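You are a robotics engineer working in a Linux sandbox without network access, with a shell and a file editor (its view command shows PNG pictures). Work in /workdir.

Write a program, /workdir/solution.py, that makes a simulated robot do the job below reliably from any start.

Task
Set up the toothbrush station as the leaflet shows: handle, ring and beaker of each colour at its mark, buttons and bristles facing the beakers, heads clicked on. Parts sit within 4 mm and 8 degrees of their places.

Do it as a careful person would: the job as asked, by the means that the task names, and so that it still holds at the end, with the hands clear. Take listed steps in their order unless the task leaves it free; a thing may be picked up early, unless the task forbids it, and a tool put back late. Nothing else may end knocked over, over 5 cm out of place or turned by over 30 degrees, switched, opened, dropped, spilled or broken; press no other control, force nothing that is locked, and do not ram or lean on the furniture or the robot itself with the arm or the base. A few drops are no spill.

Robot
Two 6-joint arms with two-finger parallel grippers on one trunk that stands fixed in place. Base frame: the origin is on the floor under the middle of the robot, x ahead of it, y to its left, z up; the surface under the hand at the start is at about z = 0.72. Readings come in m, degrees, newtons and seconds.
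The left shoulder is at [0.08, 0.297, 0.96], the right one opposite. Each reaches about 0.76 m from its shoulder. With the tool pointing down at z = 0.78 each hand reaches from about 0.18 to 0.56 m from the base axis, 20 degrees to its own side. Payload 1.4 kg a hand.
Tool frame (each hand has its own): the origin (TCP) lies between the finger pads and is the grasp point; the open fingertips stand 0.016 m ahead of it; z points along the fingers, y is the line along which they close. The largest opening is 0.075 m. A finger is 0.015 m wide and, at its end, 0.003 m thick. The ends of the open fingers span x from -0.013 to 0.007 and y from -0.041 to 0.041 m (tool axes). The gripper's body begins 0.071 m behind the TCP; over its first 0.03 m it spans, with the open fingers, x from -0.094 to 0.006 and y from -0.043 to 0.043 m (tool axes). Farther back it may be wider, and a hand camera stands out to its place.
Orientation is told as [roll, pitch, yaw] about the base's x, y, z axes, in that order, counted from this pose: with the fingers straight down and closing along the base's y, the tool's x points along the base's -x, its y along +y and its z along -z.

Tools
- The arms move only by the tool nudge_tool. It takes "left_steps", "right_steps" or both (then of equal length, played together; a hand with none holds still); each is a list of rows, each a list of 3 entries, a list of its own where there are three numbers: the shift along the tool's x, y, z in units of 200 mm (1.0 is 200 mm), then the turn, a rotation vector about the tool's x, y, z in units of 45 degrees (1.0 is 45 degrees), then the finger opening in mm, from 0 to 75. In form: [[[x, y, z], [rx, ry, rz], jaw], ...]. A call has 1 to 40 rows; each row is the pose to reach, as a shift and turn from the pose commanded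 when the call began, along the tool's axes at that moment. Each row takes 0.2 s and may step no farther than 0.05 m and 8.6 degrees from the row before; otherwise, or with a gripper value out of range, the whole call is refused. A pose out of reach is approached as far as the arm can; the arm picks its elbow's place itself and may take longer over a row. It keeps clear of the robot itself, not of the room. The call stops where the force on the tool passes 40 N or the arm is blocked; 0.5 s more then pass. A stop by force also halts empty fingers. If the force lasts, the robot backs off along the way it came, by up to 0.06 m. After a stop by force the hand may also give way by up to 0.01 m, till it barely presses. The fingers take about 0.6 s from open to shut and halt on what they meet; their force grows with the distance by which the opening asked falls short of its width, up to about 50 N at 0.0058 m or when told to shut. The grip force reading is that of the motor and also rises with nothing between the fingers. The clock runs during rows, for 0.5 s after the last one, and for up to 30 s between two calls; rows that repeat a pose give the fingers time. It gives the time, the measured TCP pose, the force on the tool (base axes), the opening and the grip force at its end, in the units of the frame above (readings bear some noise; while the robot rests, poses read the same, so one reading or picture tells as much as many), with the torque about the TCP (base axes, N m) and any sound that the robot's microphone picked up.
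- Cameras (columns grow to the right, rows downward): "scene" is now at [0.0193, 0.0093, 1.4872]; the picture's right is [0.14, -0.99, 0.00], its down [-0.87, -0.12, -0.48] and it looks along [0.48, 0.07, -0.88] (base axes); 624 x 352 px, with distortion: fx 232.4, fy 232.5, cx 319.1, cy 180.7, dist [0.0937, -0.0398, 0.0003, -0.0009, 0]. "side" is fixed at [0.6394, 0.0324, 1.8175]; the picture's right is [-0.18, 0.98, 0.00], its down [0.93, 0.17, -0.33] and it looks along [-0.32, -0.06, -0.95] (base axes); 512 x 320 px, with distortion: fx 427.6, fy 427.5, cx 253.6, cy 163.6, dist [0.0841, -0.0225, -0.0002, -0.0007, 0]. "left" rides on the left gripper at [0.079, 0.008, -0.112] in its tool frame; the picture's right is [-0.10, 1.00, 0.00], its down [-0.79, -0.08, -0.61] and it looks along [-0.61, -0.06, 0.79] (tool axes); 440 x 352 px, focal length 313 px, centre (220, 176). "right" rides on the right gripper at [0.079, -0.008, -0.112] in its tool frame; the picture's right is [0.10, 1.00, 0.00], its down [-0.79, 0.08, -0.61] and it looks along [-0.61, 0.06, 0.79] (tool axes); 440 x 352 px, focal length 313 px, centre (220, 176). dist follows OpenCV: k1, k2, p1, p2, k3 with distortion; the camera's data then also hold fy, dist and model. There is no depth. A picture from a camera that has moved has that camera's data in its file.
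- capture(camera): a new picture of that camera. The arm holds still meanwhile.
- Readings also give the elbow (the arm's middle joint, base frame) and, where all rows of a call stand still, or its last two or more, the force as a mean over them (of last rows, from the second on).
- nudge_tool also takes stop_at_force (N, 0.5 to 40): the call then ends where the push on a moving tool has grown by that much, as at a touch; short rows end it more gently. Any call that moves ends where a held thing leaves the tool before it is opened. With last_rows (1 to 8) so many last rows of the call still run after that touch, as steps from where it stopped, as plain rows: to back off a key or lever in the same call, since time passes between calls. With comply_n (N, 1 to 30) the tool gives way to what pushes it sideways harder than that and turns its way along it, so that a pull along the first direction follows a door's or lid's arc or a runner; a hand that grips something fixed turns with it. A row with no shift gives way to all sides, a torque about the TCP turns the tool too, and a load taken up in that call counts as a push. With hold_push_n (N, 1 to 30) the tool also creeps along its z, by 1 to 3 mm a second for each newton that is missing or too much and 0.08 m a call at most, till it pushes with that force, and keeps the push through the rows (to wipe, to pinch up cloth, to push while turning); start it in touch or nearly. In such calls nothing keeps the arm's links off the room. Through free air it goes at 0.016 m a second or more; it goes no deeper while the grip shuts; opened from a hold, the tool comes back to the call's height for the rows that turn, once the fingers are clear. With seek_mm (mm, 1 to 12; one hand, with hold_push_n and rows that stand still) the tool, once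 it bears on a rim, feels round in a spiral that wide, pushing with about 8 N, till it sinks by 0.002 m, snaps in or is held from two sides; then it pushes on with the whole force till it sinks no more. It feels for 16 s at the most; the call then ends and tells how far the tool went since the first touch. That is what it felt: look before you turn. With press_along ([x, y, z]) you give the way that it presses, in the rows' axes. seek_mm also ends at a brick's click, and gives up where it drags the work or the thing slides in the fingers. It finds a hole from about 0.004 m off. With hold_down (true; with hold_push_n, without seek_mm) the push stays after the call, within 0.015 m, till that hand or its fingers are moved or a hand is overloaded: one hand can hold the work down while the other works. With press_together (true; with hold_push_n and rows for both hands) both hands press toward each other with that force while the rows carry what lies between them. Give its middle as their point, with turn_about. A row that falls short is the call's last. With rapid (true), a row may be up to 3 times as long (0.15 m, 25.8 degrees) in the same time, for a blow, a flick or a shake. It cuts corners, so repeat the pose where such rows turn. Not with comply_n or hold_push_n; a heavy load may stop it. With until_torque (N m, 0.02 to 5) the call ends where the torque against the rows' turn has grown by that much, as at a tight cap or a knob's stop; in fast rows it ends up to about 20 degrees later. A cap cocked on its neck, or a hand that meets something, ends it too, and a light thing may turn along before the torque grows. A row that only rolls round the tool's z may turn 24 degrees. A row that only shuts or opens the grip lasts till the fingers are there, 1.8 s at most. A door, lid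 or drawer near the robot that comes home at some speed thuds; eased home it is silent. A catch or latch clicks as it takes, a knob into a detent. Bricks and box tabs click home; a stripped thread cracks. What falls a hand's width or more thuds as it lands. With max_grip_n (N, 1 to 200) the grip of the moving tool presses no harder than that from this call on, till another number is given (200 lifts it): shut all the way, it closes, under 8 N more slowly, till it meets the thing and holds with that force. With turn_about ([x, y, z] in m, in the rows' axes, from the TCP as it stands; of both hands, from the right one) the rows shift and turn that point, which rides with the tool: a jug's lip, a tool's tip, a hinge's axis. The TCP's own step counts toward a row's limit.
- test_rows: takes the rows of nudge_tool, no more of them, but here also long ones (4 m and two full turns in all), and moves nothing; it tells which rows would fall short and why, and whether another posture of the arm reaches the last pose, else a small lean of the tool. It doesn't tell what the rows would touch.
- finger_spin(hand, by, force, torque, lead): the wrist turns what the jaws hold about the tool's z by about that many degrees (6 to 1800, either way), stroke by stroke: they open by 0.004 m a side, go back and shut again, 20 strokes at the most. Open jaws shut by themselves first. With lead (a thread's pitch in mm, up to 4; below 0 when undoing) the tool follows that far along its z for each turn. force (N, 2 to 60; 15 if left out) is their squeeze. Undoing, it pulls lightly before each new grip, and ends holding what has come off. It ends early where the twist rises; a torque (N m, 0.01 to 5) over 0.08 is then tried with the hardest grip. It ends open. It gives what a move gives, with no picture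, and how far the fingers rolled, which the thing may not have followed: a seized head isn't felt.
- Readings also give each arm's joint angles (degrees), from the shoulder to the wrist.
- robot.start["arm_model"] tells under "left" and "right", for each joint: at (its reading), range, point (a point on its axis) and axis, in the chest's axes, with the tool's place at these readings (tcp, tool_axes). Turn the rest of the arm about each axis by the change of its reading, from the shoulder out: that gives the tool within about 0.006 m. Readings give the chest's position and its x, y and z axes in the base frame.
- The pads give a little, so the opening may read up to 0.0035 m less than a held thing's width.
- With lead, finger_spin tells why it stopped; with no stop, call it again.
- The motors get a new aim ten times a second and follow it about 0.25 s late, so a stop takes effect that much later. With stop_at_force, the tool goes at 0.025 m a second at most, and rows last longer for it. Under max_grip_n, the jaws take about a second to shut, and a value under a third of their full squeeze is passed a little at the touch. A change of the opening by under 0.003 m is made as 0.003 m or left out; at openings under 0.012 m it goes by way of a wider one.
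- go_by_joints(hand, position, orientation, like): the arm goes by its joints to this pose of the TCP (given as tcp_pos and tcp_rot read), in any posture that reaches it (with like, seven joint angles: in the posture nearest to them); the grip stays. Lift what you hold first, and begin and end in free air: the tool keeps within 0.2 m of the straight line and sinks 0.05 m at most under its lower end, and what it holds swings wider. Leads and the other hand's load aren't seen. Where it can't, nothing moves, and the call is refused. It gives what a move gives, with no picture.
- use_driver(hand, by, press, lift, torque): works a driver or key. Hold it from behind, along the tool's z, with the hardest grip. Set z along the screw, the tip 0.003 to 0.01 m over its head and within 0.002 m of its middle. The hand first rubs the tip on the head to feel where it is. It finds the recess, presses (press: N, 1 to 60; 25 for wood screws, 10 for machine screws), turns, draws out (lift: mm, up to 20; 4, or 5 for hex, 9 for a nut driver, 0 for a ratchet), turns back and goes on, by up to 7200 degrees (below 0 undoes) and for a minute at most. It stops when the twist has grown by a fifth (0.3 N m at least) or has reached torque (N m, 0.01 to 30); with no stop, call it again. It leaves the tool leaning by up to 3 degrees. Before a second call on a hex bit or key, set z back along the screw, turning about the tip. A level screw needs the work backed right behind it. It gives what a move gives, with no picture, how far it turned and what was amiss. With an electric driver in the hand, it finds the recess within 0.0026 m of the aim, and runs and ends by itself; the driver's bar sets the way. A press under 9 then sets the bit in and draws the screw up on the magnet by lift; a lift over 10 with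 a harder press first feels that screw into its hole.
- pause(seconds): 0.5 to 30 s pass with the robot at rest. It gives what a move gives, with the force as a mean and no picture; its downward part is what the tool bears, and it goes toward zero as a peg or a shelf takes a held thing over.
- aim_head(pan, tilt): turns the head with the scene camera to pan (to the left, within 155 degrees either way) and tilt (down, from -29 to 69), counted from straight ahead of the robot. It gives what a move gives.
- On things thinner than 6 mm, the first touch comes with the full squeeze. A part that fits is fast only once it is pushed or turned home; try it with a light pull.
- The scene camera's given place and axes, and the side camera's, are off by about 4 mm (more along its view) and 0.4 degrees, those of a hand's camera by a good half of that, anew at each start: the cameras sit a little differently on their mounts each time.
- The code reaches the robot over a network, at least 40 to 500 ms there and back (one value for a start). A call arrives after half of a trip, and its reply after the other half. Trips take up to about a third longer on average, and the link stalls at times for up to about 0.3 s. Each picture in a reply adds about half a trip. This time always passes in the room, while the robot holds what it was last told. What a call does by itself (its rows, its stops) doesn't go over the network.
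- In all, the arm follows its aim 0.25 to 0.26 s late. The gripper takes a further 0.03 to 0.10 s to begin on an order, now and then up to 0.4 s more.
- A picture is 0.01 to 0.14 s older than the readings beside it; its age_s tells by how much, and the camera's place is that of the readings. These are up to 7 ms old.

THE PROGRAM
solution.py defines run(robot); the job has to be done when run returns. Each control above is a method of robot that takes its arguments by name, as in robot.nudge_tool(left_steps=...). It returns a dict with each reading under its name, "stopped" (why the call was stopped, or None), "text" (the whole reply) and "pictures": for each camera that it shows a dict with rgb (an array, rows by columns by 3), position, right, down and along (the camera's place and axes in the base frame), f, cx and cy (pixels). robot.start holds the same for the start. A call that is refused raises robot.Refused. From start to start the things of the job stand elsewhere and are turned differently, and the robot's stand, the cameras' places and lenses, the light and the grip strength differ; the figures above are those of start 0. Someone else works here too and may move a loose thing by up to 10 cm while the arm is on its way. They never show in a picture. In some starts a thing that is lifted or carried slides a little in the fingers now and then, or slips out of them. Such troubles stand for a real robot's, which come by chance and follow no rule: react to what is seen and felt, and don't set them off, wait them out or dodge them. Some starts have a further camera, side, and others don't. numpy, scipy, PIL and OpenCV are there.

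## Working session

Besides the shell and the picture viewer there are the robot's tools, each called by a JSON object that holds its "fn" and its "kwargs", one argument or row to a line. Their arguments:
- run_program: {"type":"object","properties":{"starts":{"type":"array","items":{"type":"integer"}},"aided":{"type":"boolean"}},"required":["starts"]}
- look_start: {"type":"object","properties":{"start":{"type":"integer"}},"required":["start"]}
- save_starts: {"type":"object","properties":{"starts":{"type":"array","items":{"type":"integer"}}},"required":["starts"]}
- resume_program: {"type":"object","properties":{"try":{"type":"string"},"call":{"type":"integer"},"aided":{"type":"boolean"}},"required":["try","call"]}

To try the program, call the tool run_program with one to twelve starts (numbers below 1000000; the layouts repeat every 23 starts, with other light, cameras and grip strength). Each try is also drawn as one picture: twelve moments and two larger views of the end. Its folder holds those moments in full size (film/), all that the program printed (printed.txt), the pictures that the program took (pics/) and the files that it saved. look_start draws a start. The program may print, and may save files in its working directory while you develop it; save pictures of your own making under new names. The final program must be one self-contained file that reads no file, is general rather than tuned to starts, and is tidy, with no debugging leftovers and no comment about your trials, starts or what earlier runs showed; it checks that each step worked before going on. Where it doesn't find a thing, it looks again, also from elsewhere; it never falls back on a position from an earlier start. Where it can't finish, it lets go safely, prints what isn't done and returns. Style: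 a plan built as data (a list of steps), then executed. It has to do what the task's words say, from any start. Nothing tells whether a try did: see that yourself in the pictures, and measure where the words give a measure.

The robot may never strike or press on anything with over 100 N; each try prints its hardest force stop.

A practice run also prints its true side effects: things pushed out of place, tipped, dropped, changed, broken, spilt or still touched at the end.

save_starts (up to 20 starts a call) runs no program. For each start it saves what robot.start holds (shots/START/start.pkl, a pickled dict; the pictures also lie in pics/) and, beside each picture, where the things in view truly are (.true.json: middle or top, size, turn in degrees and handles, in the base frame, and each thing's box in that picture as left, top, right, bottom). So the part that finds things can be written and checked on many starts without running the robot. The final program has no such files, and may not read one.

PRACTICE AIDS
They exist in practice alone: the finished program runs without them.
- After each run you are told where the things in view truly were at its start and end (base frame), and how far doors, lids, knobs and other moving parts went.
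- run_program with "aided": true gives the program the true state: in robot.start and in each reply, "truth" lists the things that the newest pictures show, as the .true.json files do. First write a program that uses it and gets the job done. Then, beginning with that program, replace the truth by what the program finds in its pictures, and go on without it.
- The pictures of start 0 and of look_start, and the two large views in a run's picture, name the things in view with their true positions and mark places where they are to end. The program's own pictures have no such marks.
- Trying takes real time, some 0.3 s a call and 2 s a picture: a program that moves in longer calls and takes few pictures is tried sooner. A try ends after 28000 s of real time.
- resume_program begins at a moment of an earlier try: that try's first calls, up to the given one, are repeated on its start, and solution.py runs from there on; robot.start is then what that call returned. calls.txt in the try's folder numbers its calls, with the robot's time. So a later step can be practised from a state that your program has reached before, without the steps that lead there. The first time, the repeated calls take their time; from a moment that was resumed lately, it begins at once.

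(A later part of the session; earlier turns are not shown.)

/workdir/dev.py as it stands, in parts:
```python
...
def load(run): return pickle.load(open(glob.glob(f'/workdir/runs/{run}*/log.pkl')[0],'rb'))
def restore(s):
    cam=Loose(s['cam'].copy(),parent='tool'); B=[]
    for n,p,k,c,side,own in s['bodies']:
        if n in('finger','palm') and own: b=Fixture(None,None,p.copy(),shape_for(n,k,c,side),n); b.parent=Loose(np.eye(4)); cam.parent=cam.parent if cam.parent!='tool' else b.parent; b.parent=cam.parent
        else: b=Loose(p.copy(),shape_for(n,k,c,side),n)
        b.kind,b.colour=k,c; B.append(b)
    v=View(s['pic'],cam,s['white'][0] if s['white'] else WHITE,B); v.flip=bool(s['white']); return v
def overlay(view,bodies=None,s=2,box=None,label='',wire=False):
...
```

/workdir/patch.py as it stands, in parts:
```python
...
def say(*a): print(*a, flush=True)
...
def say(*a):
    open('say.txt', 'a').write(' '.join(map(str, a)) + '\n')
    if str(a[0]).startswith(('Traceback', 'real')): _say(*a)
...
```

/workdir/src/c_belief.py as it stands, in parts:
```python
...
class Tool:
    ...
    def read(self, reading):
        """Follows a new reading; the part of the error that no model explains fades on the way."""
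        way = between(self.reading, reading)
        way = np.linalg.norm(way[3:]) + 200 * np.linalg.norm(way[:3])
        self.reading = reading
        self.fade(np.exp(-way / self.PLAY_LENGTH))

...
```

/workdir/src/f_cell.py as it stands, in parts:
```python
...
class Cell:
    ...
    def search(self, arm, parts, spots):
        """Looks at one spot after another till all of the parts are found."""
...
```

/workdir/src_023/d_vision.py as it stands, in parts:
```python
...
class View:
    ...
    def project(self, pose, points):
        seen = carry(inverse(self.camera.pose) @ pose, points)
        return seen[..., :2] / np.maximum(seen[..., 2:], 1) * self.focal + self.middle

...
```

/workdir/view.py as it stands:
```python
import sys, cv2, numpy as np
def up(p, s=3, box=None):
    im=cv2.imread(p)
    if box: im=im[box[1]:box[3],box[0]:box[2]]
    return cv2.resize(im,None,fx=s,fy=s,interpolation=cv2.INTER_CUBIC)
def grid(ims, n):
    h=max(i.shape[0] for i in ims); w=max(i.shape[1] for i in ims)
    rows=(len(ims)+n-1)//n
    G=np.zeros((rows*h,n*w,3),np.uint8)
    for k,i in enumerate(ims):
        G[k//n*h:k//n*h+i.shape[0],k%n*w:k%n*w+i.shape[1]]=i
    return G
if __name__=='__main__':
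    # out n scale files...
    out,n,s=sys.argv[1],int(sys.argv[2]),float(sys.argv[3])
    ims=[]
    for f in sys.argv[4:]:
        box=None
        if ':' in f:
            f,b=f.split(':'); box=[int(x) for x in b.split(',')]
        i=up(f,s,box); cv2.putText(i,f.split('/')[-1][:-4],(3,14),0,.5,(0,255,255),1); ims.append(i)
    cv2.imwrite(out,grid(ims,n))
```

View /workdir/v/a.png

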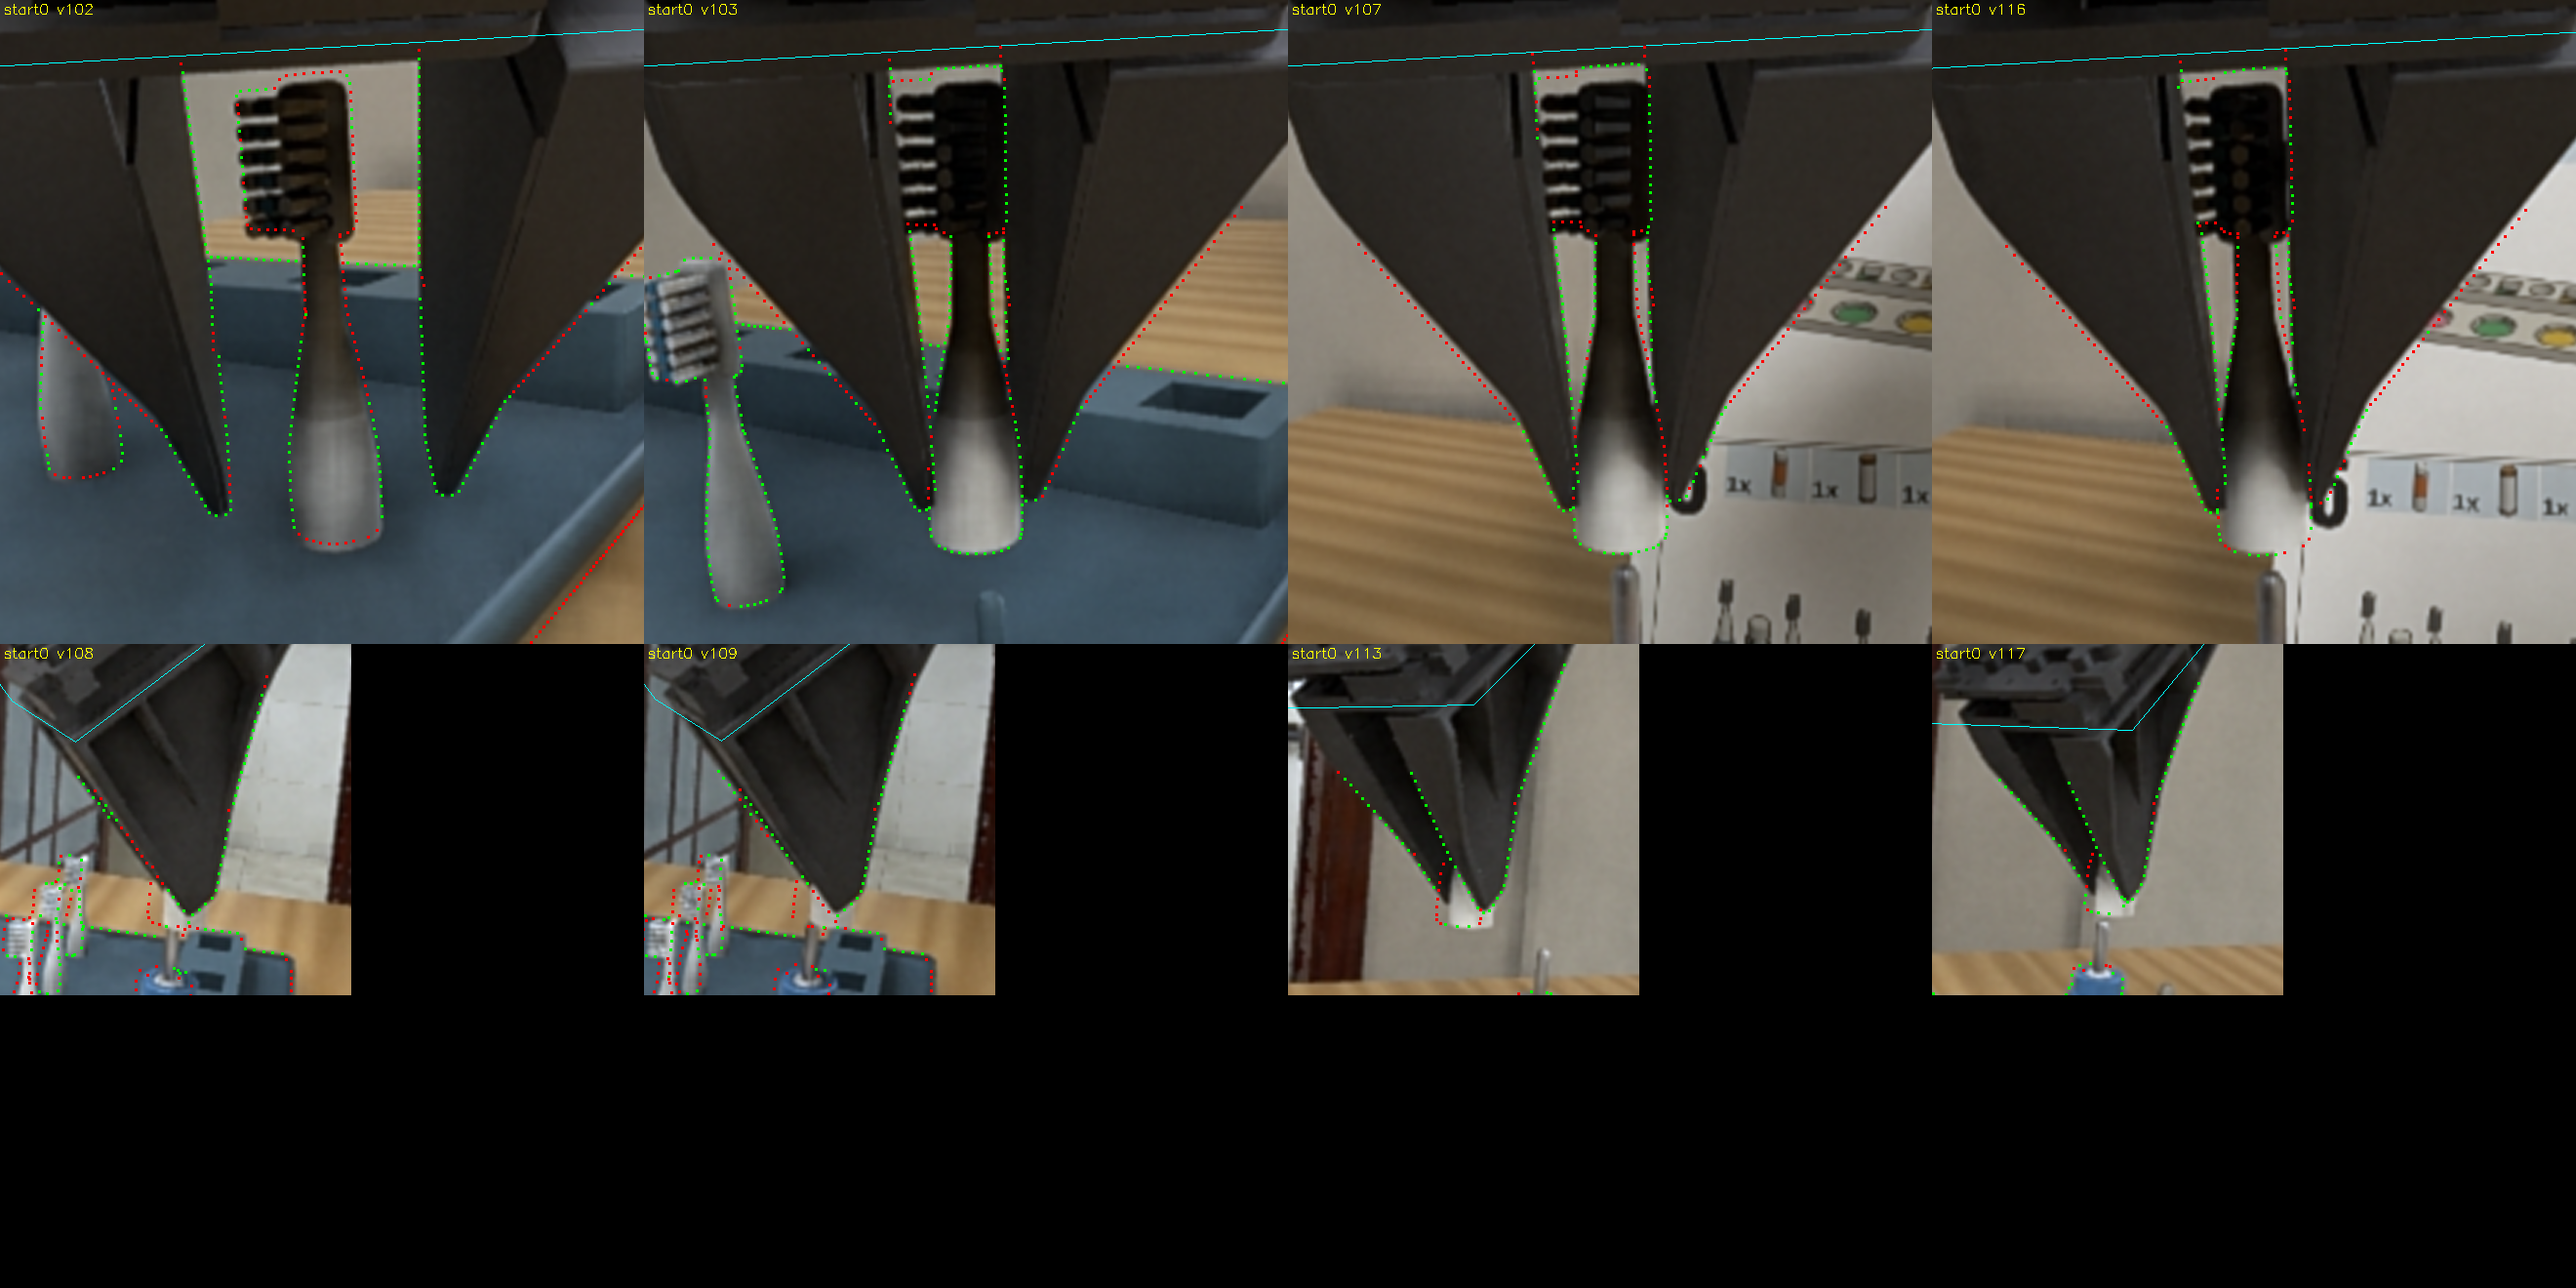

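```bash
cd /workdir; cat src/d_vision.py; sed -n 1,58p src/b_shapes.py
```

```text
# ---------------------------------------------------------------------------- vision

# hue and its tolerance, the range of saturation, and the range of brightness as a share of white
COLOURS = {
    'blue': (210, 14, .42, 1.1, .12, 2), 'pink': (340, 22, .19, 1.1, .14, 2),
    'green': (137, 28, .21, 1.1, .12, 2), 'yellow': (49, 7, .45, 1.1, .16, 2),
    'mint': (173, 13, .40, 1.1, .14, 2), 'orange': (26, 7, .62, 1.1, .2, 2),
    'sand': (264, 28, .16, 1.1, .14, 2), 'cork': (32, 9, .28, .68, .22, 2),
    'wood': (35, 10, .27, .66, .25, 2), 'white': (0, 999, -.1, .17, .36, 2),
    'dark': (0, 999, -.1, .45, -.1, .45), 'hole': (0, 999, -.1, .3, -.1, 2),
    'tray': (204, 22, .14, .5, .1, 2),
}
NEUTRAL = ('white', 'dark', 'hole', 'cork')
WHITE = np.array([205., 202., 195.])
LOOK_GAP = 1.6


def likeness(rgb, colour, shade=1., gloss=1.):
    """From 0 to 1, how much white-balanced pixels look like a colour.

    A shade below 1 lets darker pixels pass, and a gloss below 1 paler ones.
    """
    hue, tolerance, pale, vivid, dim, bright = COLOURS[colour]
    tolerance, pale = tolerance / gloss ** .5, pale * gloss if pale > 0 else pale
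    hsv = cv2.cvtColor(np.float32(rgb).reshape(-1, 1, 3), cv2.COLOR_RGB2HSV).reshape(rgb.shape)
    tolerance = tolerance * (1 + 1.5 * ramp(hsv[..., 2], .25, .05))
    return (ramp(abs(wrap(hsv[..., 0] - hue)), 1.3 * tolerance, .7 * tolerance)
            * ramp(hsv[..., 1], pale - .05, pale + .05) * ramp(hsv[..., 1], vivid + .05, vivid - .05)
            * ramp(hsv[..., 2] / shade, dim - .05, dim + .05) * ramp(hsv[..., 2], bright + .05, bright - .05))


def pick_pixels(image, pixels, border=cv2.BORDER_CONSTANT):
    flat = np.float32(pixels).reshape(-1, 2)
    padded = np.zeros((-(-len(flat) // 1024) * 1024 + 1024, 2), np.float32)
    padded[:len(flat)] = flat
    values = cv2.remap(image, padded.reshape(-1, 1024, 2), None, cv2.INTER_LINEAR, borderMode=border)
    return values.reshape((-1,) + image.shape[2:])[:len(flat)].reshape(
        pixels.shape[:-1] + image.shape[2:])


def picture_pose(picture):
    axes = np.array([picture['right'], picture['down'], picture['along']]).T
    return frame(np.array(picture['position']) * 1000, Rotation.from_matrix(axes).as_matrix())


def first_hits(eye, rays, poses):
    """The first piece that each ray meets, its body and its distance; poses maps the bodies."""
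    depth = np.full(len(rays), np.inf)
    pieces, owners = np.full(len(rays), None), np.full(len(rays), None)
    for body, pose in poses.items():
        local_eye, local_rays = (eye - pose[:3, 3]) @ pose[:3, :3], rays @ pose[:3, :3]
        for solid in body.shape.solids:
            toward = solid.centre - local_eye
            tangent = toward @ toward - solid.radius ** 2
            near = np.nonzero(local_rays @ toward > (np.sqrt(tangent) if tangent > 0 else -np.inf))[0]
            if len(near) and not solid.window:
                entry = solid.entry(local_eye, local_rays[near])
                nearer = entry < depth[near]
                hit = near[nearer]
                depth[hit], pieces[hit], owners[hit] = entry[nearer], solid, body
    return pieces, owners, depth


class View:
    """One picture, with the camera body that took it and the bodies that may show in it."""

    def __init__(self, picture, camera, white, bodies):
        rgb = picture['rgb']
        self.focal, self.middle = picture['f'], np.array([picture['cx'], picture['cy']]) - .5
        if 'dist' in picture:
            lens = np.array([[self.focal, 0, self.middle[0]], [0, self.focal, self.middle[1]],
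                             [0, 0, 1]])
            rgb = cv2.undistort(rgb, lens, np.array(picture['dist']))
        self.rgb = cv2.GaussianBlur(np.float32(rgb / white), (0, 0), .6)
        self.size = np.array(rgb.shape[1::-1])
        self.camera, self.bodies, self.maps = camera, bodies, {}
        self.open = np.ones(rgb.shape[:2], np.float32)
        for body in bodies:
            if isinstance(body, Fixture) and camera.parent and body.parent is camera.parent:
                for solid in body.shape.solids:
                    self.paint(self.open, body.pose, solid, 0)

    def frozen(self):
        """This view for use after its camera has moved on."""
        view = copy.copy(self)
        view.camera, view.maps = Fixture(None, None, self.camera.pose), {}
        return view

    def project(self, pose, points):
        seen = carry(inverse(self.camera.pose) @ pose, points)
        return seen[..., :2] / np.maximum(seen[..., 2:], 1) * self.focal + self.middle

    def rays(self, pixels):
        rays = np.c_[(pixels - self.middle) / self.focal, np.ones(len(pixels))]
        return unit(rays) @ self.camera.pose[:3, :3].T

    def within(self, pixels, margin=4):
        return ((pixels > margin) & (pixels < self.size - 1 - margin)).all(-1)

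    def cast(self, pixels, body, pose):
        """What each pixel shows, with one body taken to be at the given pose."""
        poses = {**{other: other.pose for other in self.bodies}, body: pose}
        return first_hits(self.camera.pose[:3, 3], self.rays(pixels), poses)

    def contour(self, body, pose, spacing):
        """Points on the pieces' silhouettes, the outward normals there, and their pieces."""
        eye = (inverse(pose) @ self.camera.pose)[:3, 3]
        found = []
        for solid in body.shape.solids:
            facing = dot(solid.edge_normals, (eye - solid.edges[:, 0])[:, None]) > 0
            edges = solid.edges[facing[:, 0] != facing[:, 1]]
            if solid.colour is None or not len(edges):
                continue
            ends = self.project(pose, edges.reshape(-1, 3)).reshape(-1, 2, 2)
            lengths = np.minimum(np.linalg.norm(ends[:, 1] - ends[:, 0], axis=1), 600) / spacing
            counts = np.diff(np.round(np.r_[0, np.cumsum(lengths)])).astype(int)
            points, owner = spread_along(edges, counts)
            normals = unit(np.cross(edges[:, 1] - edges[:, 0], edges[:, 0] - eye))[owner]
            normals *= np.sign(dot(normals, points - solid.inner))[:, None]
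            found.append((points, normals, np.full(len(points), solid)))
        return [np.concatenate(column) for column in zip(*found)]

    def outline(self, body, pose, spacing=3.):
        """The part of the contour that should show in this picture."""
        points, normals, solids = self.contour(body, pose, spacing)
        relative = inverse(self.camera.pose) @ pose
        seen, pixels = carry(relative, points), self.project(pose, points)
        outward = unit((normals @ relative[:3, :3].T)[:, :2])
        keep = np.nonzero(self.within(pixels) & (seen[:, 2] > 30) & (points[:, 2] > body.sunk))[0]
        probes = np.r_[pixels[keep] - LOOK_GAP * outward[keep], pixels[keep] + LOOK_GAP * outward[keep]]
        pieces, owners, depth = (np.split(a, 2) for a in self.cast(probes, body, pose))
        distance = np.linalg.norm(seen[keep], axis=1)
        shows = np.zeros(len(keep), bool)
        for k, solid in enumerate(solids[keep]):
            inside, outside, own = pieces[0][k], pieces[1][k], owners[1][k] is body
            if solid.window:
                shows[k] = inside is solid.window and outside is solid.window
            elif inside is solid and owners[0][k] is body:
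                merges = outside and (outside.colour in (solid.colour, None) if own else
                                      outside.colour == solid.colour not in NEUTRAL)
                shows[k] = not merges and (own or depth[1][k] > distance[k] - 6)
        keep = keep[shows]
        return points[keep], normals[keep], solids[keep], pixels[keep], outward[keep]

    def find_edges(self, solids, pixels, outward, reach, dusk=.15):
        """Per outline point: the best colour step, how sure it is, and if the background blends in.

        Pixels darker than dusk may be of any colour.
        """
        steps = np.arange(-reach - 2.5, reach + 2.6, .5)
        line = pixels[:, None] + steps[:, None] * outward[:, None]
        aside = outward[:, None, ::-1] * [1, -1]
        profile = sum(pick_pixels(self.rgb, line + k * aside, cv2.BORDER_REPLICATE)
                      for k in (-1, 0, 1)) / 3
        colours = np.array([solid.colour for solid in solids])
        alike, sheen = np.zeros((2,) + profile.shape[:2])
        for colour in set(colours):
            alike[colours == colour] = likeness(profile[colours == colour], colour, .4)
            sheen[colours == colour] = .5 * likeness(profile[colours == colour], colour, .4, .3)
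        gloom = ramp(profile.max(-1) / np.reshape(dusk, (-1, 1)), 1, .55) * (colours != 'hole')[:, None]
        alike = np.maximum(alike, .7 * gloom)
        inner, outer = profile[:, :-8], profile[:, 8:]
        change = profile[:, 5:-3] - profile[:, 3:-5]
        tinted = ~np.isin(colours, NEUTRAL)[:, None]
        shading = unit(inner) * dot(change, unit(inner))[..., None]
        strength = np.linalg.norm(change - .75 * tinted[..., None] * shading, axis=-1)
        fitting = np.maximum(alike, sheen)[:, :-8] * (1 - np.where(tinted, .9, .6) * alike[:, 8:])
        holes = colours == 'hole'
        fitting[holes] = (alike[:, 8:] * (change.sum(-1) > 0) * (outer.min(-1) > .4))[holes]
        crests = (strength[:, 1:-1] >= strength[:, :-2]) & (strength[:, 1:-1] > strength[:, 2:])
        merit = (fitting * strength / (strength + .03))[:, 1:-1] * crests * (strength[:, 1:-1] > .012)
        places = steps[5:-5]
        rows, best = np.arange(len(pixels)), (merit * np.exp(-(places / reach) ** 2)).argmax(1)
        before, at, after = (strength[rows, best + k] for k in range(3))
        offset = places[best] + .25 * np.clip((before - after) / (before - 2 * at + after - 1e-9), -1, 1)
        sure = ramp(merit[rows, best], .03, .35)
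        blends = ((alike.min(1) > .5) & ~tinted[:, 0] & ~holes | (gloom[:, :4].mean(1) > .2)) & (sure < .3)
        return pixels + offset[:, None] * outward, sure, blends

    def track(self, body, guess, doubt):
        """Fits the body's outline to the picture, from a small motion guess off its pose.

        Gives the fitted motion, the measurement in information form, the number of outline
        points that should show, and the share of them that lie on an edge.
        """
        home, state = body.pose, np.r_[guess, 0, 0, 0, 0]
        eye = (inverse(home) @ self.camera.pose)[:3, 3]
        size_error = .5 / np.linalg.norm(body.shape.high - body.shape.low)
        prior = np.zeros((10, 10))
        prior[:6, :6] = np.linalg.inv(doubt)
        prior[6:, 6:] = np.diag(np.array([.25, .1, .1, size_error]) ** -2)
        for reach in (5., 3.5, 2.5, 2.):
            points, normals, solids, pixels, outward = self.outline(body, home @ motion(state[:6]))
            if len(points) < 8:
                return Fit(state[:6], None, None, len(points), 0.)
            shaded = ramp(np.linalg.norm(points - eye, axis=1), 175, 150) * np.isin(
                [solid.colour for solid in solids], NEUTRAL)
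            edges, sure, blends = self.find_edges(solids, pixels, outward, reach, .15 + .4 * shaded)
            for _ in range(3):
                pose = home @ motion(state[:6])
                relative = inverse(self.camera.pose) @ pose
                gain = self.focal / carry(relative, points)[:, 2] / np.linalg.norm(
                    (normals @ relative[:3, :3].T)[:, :2], axis=1)
                slopes = np.c_[gain[:, None] * np.c_[np.cross(points, normals), normals],
                               np.ones(len(points)), outward, gain * dot(points, normals)]
                misses = dot(edges - self.project(pose, points), outward) - slopes[:, 6:] @ state[6:]
                weights = sure / (1 + (misses / (reach / 4)) ** 2) ** 2 / (
                    .6 ** 2 * max(1, len(points) / 150))
                information = slopes.T @ (slopes * weights[:, None])
                pull = slopes.T @ (weights * misses) + information @ state
                state = np.linalg.solve(information + prior, pull)
        count = len(points) - .8 * blends.sum()
        share = np.sum((sure > .3) & (abs(misses) < 1)) / count
        folded = information[:6, 6:] @ np.linalg.inv(information[6:, 6:] + prior[6:, 6:])
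        return Fit(state[:6], information[:6, :6] - folded @ information[6:, :6],
                   pull[:6] - folded @ pull[6:], int(count), share)

    def evidence(self, colour, body):
        """A map from -1 to 1 for a colour, zero where the own hand or a known look-alike shows."""
        if (colour, body) not in self.maps:
            evidence = np.float32(2 * likeness(self.rgb, colour) - 1) * self.open
            for other in self.bodies:
                for solid in other.shape.solids if other is not body else ():
                    if solid.colour == colour:
                        self.paint(evidence, other.pose, solid, 0)
            self.maps[colour, body] = cv2.GaussianBlur(evidence, (0, 0), .8)
        return self.maps[colour, body]

    def paint(self, image, pose, solid, value):
        if (carry(inverse(self.camera.pose) @ pose, solid.points)[:, 2] > 15).all():
            corners = np.int32(np.clip(self.project(pose, solid.points), -4000, 4000).round())
            cv2.fillConvexPoly(image, cv2.convexHull(corners), value)

    def scores(self, body, pose, candidates, occluded=True):
        """How well the colours just inside and outside the outline agree at poses near pose."""
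        bodies, self.bodies = self.bodies, self.bodies if occluded else []
        points, normals, solids, _, _ = self.outline(body, pose, 2.)
        self.bodies = bodies
        useful = np.nonzero([solid.colour != 'hole' for solid in solids])[0]
        useful = useful[::max(1, len(useful) // 60)]
        total = np.zeros(len(candidates))
        colours = np.array([solid.colour for solid in solids[useful]])
        for colour in set(colours):
            these = useful[colours == colour]
            distance = np.linalg.norm(carry(pose, points[these]) - self.camera.pose[:3, 3], axis=1)
            gap = normals[these] * np.clip(2.2 * distance / self.focal, 1.5, 4)[:, None]
            inside, outside = (pick_pixels(self.evidence(colour, body),
                                           self.project(candidates, points[these] + sign * gap))
                               for sign in (-1, 1))
            total += np.minimum(inside, (inside - outside) / 2).sum(1)
        return total / max(len(useful), 10)

    def search(self, body, doubt, rounds=3):
        """The small motion, drawn from the doubt, at which the body's colours agree best."""
        random = np.random.default_rng(0)
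        root, home = np.linalg.cholesky(doubt), body.pose
        draws = random.normal(size=(2500, 6)) * 1.4
        for size in .35 * .45 ** np.arange(rounds):
            merit = self.scores(body, home, home @ motion(draws @ root.T))
            merit -= .004 * dot(draws, draws)
            best = draws[np.argsort(-merit)[:12]]
            draws = np.r_[best, np.repeat(best, 50, 0) + random.normal(size=(600, 6)) * size]
        return root @ best[0]

    def promise(self, body, poses):
        """A quick test of many poses: the colour shows within the pieces, and not around them."""
        keys = [solid for solid in body.shape.solids if solid.colour not in (*NEUTRAL, None)]
        keys = keys or [solid for solid in body.shape.solids if solid.colour == 'white'][:1]
        keys = [solid for solid in keys if solid.radius > .8 * max(key.radius for key in keys)]
        merit = np.zeros(len(poses))
        for solid in keys:
            radius, _, height = (solid.high - solid.low) / 2
            centres = carry(poses, solid.centre[None])
            away = unit((centres - self.camera.pose[:3, 3]) * [1, 1, 0])
            axes = np.concatenate([np.cross(away, UP), away, UP + 0 * away], 1)
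            within, beyond = min(.62 * radius, 6.5), 1.25 * radius + 3
            levels = np.linspace(max(-.6 * height, body.sunk + 3 - solid.centre[2]), .7 * height, 3)
            probes = (grid((-within, within), (-.55 * within,), levels),
                      grid((-beyond, beyond), (0,), levels),
                      np.array([(0, beyond, height + 2), (0, -beyond, -height - 2)]))
            inside, beside, ends = (
                pick_pixels(self.evidence(solid.colour, body),
                            self.project(np.eye(4), centres + offsets @ axes)) for offsets in probes)
            inside, beside = inside.mean(1), beside.mean(1)
            merit += np.minimum(inside, (inside - beside) / 2) - .4 * np.maximum(ends, 0).sum(1)
        return merit / len(keys)

    def balance(self, base, pose):
        """Makes the bare top of the base white; gives the factor, or None if too little shows."""
        points = grid(np.linspace(-140, 140, 29), (-57, 4, 10, 56), (PLATE_TOP,))
        points[points[:, 1] > BLOCK_FRONT, 2] = BLOCK_TOP
        pixels = self.project(pose, points)
        pixels = pixels[self.within(pixels)]
        bare = [owner is base and piece.colour == 'white'
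                for piece, owner, _ in zip(*self.cast(pixels, base, pose))]
        if sum(bare) < 15:
            return None
        colours = pick_pixels(self.rgb, pixels[bare])
        white = np.median(colours[colours.min(1) >= np.median(colours.min(1))], 0)
        self.rgb, self.maps = self.rgb / white, {}
        return white


def peaks(poses, merit, most):
    """The best few poses that lie apart from each other, with their merits."""
    merit, found = merit.copy(), []
    while len(found) < most and merit.max(initial=0) > .12:
        found.append((poses[merit.argmax()], merit.max()))
        merit[np.linalg.norm(poses[:, :3] - found[-1][0][:3], axis=1) @ [40, 40, 40, 1] < 25] = -1
    return found


class Fit:
    def __init__(self, small, information, pull, count, share):
        self.small, self.information, self.pull = small, information, pull
        self.count, self.share = count, share


# ---------------------------------------------------------------------------- shapes

class Solid:
    """A convex piece of one colour; one with a window shows only through that other piece."""

    def __init__(self, colour, points, window=None):
        self.colour, self.window = colour, window
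        self.points = points = np.asarray(points, float)
        hull = ConvexHull(points)
        self.planes = np.unique(hull.equations.round(5), axis=0)
        self.low, self.high = points.min(0), points.max(0)
        self.centre = (self.low + self.high) / 2
        self.radius = np.linalg.norm(points - self.centre, axis=1).max()
        self.inner = points.mean(0)
        face, corner = np.nonzero(hull.neighbors > np.arange(len(hull.neighbors))[:, None])
        normals = hull.equations[np.c_[face, hull.neighbors[face, corner]], :3]
        ends = points[hull.simplices[face[:, None], (corner[:, None] + [1, 2]) % 3]]
        sharp = dot(normals[:, 0], normals[:, 1]) < .9999
        self.edges, self.edge_normals = ends[sharp], normals[sharp]

    def distance(self, points):
        """At most the distance to the surface; below zero inside."""
        return (points @ self.planes[:, :3].T + self.planes[:, 3]).max(-1)

    def entry(self, eye, rays):
        """How far along each ray the piece begins; infinite where the ray misses it."""
        slopes = rays @ self.planes[:, :3].T
        crossings = -(self.planes[:, :3] @ eye + self.planes[:, 3]) / (slopes + 1e-12)
        enter = np.where(slopes < 0, crossings, -np.inf).max(1)
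        leave = np.where(slopes < 0, np.inf, crossings).min(1)
        return np.where((enter < leave) & (enter > 0), enter, np.inf)


def spread_along(edges, counts):
    """Evenly spaced points on line segments, and the segment of each."""
    owner = np.repeat(np.arange(len(edges)), counts)
    share = (np.arange(len(owner)) - (np.cumsum(counts) - counts)[owner] + .5) / counts[owner]
    return edges[owner, 0] + share[:, None] * (edges[owner, 1] - edges[owner, 0]), owner


class Shape:
    """A rigid set of convex pieces, with a cloud of surface points for clearance checks."""

    def __init__(self, solids, grain=5.):
        self.solids = solids
        edges = np.concatenate([solid.edges for solid in solids])
        lengths = np.linalg.norm(edges[:, 1] - edges[:, 0], axis=1)
        cloud = np.r_[edges[:, 0], spread_along(edges, np.ceil(lengths / 3).astype(int))[0]]
        self.cloud = cloud[np.unique(np.round(cloud / grain), axis=0, return_index=True)[1]]
        self.corners = np.concatenate([solid.points for solid in solids])
        self.low, self.high = self.corners.min(0), self.corners.max(0)
        self.centre = (self.low + self.high) / 2


def lathe(levels, x=0., y=0.):
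    """Corner points of a round body, from (height, radius) pairs."""
    angles = (np.arange(32) + .5) * np.pi / 16
    return np.array([(x + r * np.cos(a), y + r * np.sin(a), z) for z, r in levels for a in angles])
```

```bash
cd /workdir; cat dev.py | head -60; cat > t37.py <<'EOF'
# observer views before first peck for heads
from dev import *
import re,glob
ims=[]
for run in sys.argv[1:]:
    L=load(run); txt=open(f'/workdir/runs/{run}/say.txt').read()
    for sec in txt.split('== ')[1:]:
        m=re.match(r'set in the (\w+) head 0',sec)
        if not m or 'peck' not in sec: continue
        pre=sec[:sec.index('   peck')]; k=int(re.findall(r' v(\d+) R',pre)[-1]); line=[l for l in pre.split('\n') if f' v{k} R' in l][0]
        ok=re.findall(r'peck \[(.*?)\]',sec); ok=ok[-1].split() if len(ok)<21 else 'none'
        v=restore(L['views'][k]); b=[b for b in v.bodies if b.name==m[1]+' head'][0]
        c=v.project(b.pose,np.array([[0,0,0.]]))[0]; bx=(int(c[0])-22,int(c[1])-20,int(c[0])+22,int(c[1])+24)
        h=re.search(r'head (.*)',line)
        ims.append(overlay(v,s=7,box=bx,label=f'{run[9:]}{m[1][0]} {ok} '+(h[1][:14] if h else '-'),wire=False))
cv2.imwrite('v/a.png',tiles(ims,6))
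EOF
rm -f v/a.png; python3 t37.py 027_start13 027_start16 027_start21 027_start30 027_start4 027_start9
```

```text
import pickle,glob,sys,json,time,copy
exec(''.join(open(f).read() for f in sorted(glob.glob('/workdir/src/[a-z]_*.py'))))
from view import grid as tiles
from scipy.spatial import cKDTree
np.set_printoptions(precision=2,suppress=True,linewidth=190)
class Loose:
    sunk=-np.inf
    def __init__(s,pose,shape=None,name='',parent=None): s.pose,s.shape,s.name,s.parent=pose,shape,name,parent
_sh={}
def shape_for(name,kind,colour,side):
    k=(name,tuple(side))
    if k not in _sh:
        _sh[k]={'base':base_shape,'handle':lambda:handle_shape(colour),'ring':lambda:ring_shape(colour),'beaker':lambda:beaker_shape(colour),'dispenser':lambda:dispenser_shape(colour),'timer':lambda:timer_shape(0),'head':lambda:head_shape(0),
          'tray':lambda:tray_shape(int(colour=='right')),'finger':lambda:finger_shape(side[0]),'palm':lambda:palm_shape(side[0])}[kind or name]()
    return _sh[k]
def load(run): return pickle.load(open(glob.glob(f'/workdir/runs/{run}*/log.pkl')[0],'rb'))
def restore(s):
    cam=Loose(s['cam'].copy(),parent='tool'); B=[]
    for n,p,k,c,side,own in s['bodies']:
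        if n in('finger','palm') and own: b=Fixture(None,None,p.copy(),shape_for(n,k,c,side),n); b.parent=Loose(np.eye(4)); cam.parent=cam.parent if cam.parent!='tool' else b.parent; b.parent=cam.parent
        else: b=Loose(p.copy(),shape_for(n,k,c,side),n)
        b.kind,b.colour=k,c; B.append(b)
    v=View(s['pic'],cam,s['white'][0] if s['white'] else WHITE,B); v.flip=bool(s['white']); return v
def overlay(view,bodies=None,s=2,box=None,label='',wire=False):
    im=cv2.resize(np.uint8(np.clip(view.rgb*215,0,255))[...,::-1],None,fx=s,fy=s,interpolation=cv2.INTER_CUBIC)
    for b in view.bodies if bodies is None else bodies:
        if all(x.colour is None for x in b.shape.solids):
            if wire:
                for x in b.shape.solids:
                    if (carry(inverse(view.camera.pose)@b.pose,x.points)[:,2]>15).all(): cv2.polylines(im,[cv2.convexHull(np.int32((view.project(b.pose,x.points)+.5)*s))],True,(255,255,0),1)
            continue
        P,N,S,px,o=view.outline(b,b.pose)
        if not len(P): continue
        e,sure,_=view.find_edges(S,px,o,2.5)
        for p,q,w in zip(px,e,sure):
            c=np.int32((p+.5)*s); im[c[1]-(s>2):c[1]+1+(s>1),c[0]-(s>2):c[0]+1+(s>1)]=(0,0,255) if w<.3 or np.linalg.norm(p-q)>1 else (0,255,0)
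    if box is not None: im=im[max(0,box[1])*s:box[3]*s,max(0,box[0])*s:box[2]*s]
    if view.flip: im=im[::-1,::-1]
    im=np.ascontiguousarray(im); cv2.putText(im,label,(3,14),0,.5,(0,255,255),1); return im
def around(view,b,w=50,h=None):
    c=np.int32(view.project(b.pose,b.shape.centre[None])[0]); h=h or w; return c[0]-w,c[1]-h,c[0]+w,c[1]+h
def fitdims(items,build,D,free,iters=7,loose=sigmas(1,2,1.5,1.5),sig=1.5,dil=.15,keep=False):
    D=dict(D); homes=[b.pose.copy() for v,b in items]
    for it in range(iters):
        A=np.eye(len(free))/sig**2; g=np.zeros(len(free)); cache={}; shares=[]; rms=[]
        for (v,b),home in zip(items,homes):
            if b.colour not in cache: cache[b.colour]=[build(b.colour,D)]+[build(b.colour,{**D,k:D[k]+.05}) for k in free]
            shapes=cache[b.colour]; b.shape=shapes[0]; g0=np.zeros(6)
            if keep: g0=between(home,b.pose); b.pose=home
            f=v.track(b,g0,np.diag(loose**2)); shares.append(f.share)
            if f.count<15: continue
            b.pose=b.pose@motion(f.small)
            P,N,S,px,o=v.outline(b,b.pose,2.); e,sure,_=v.find_edges(S,px,o,3.5 if it<3 else 2.); r=dot(e-px,o)
            idx=np.array([shapes[0].solids.index(s) for s in S]); res=[]
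            for sh in shapes:
                Pc,Nc,Sc=v.contour(Loose(b.pose,sh),b.pose,.5); ic=np.array([sh.solids.index(s) for s in Sc]); pc=v.project(b.pose,Pc)
                oc=unit((Nc@(inverse(v.camera.pose)@b.pose)[:3,:3].T)[:,:2])
                _,j=cKDTree(np.c_[pc,ic*1e3,oc*3]).query(np.c_[px,idx*1e3,o*3]); res.append(dot(pc[j]-px,oc[j]))
            JD=np.clip((np.array(res[1:])-res[0]).T/.05,-6,6)
            rel=inverse(v.camera.pose)@b.pose; gain=v.focal/carry(rel,P)[:,2]/np.linalg.norm((N@rel[:3,:3].T)[:,:2],axis=1)
```

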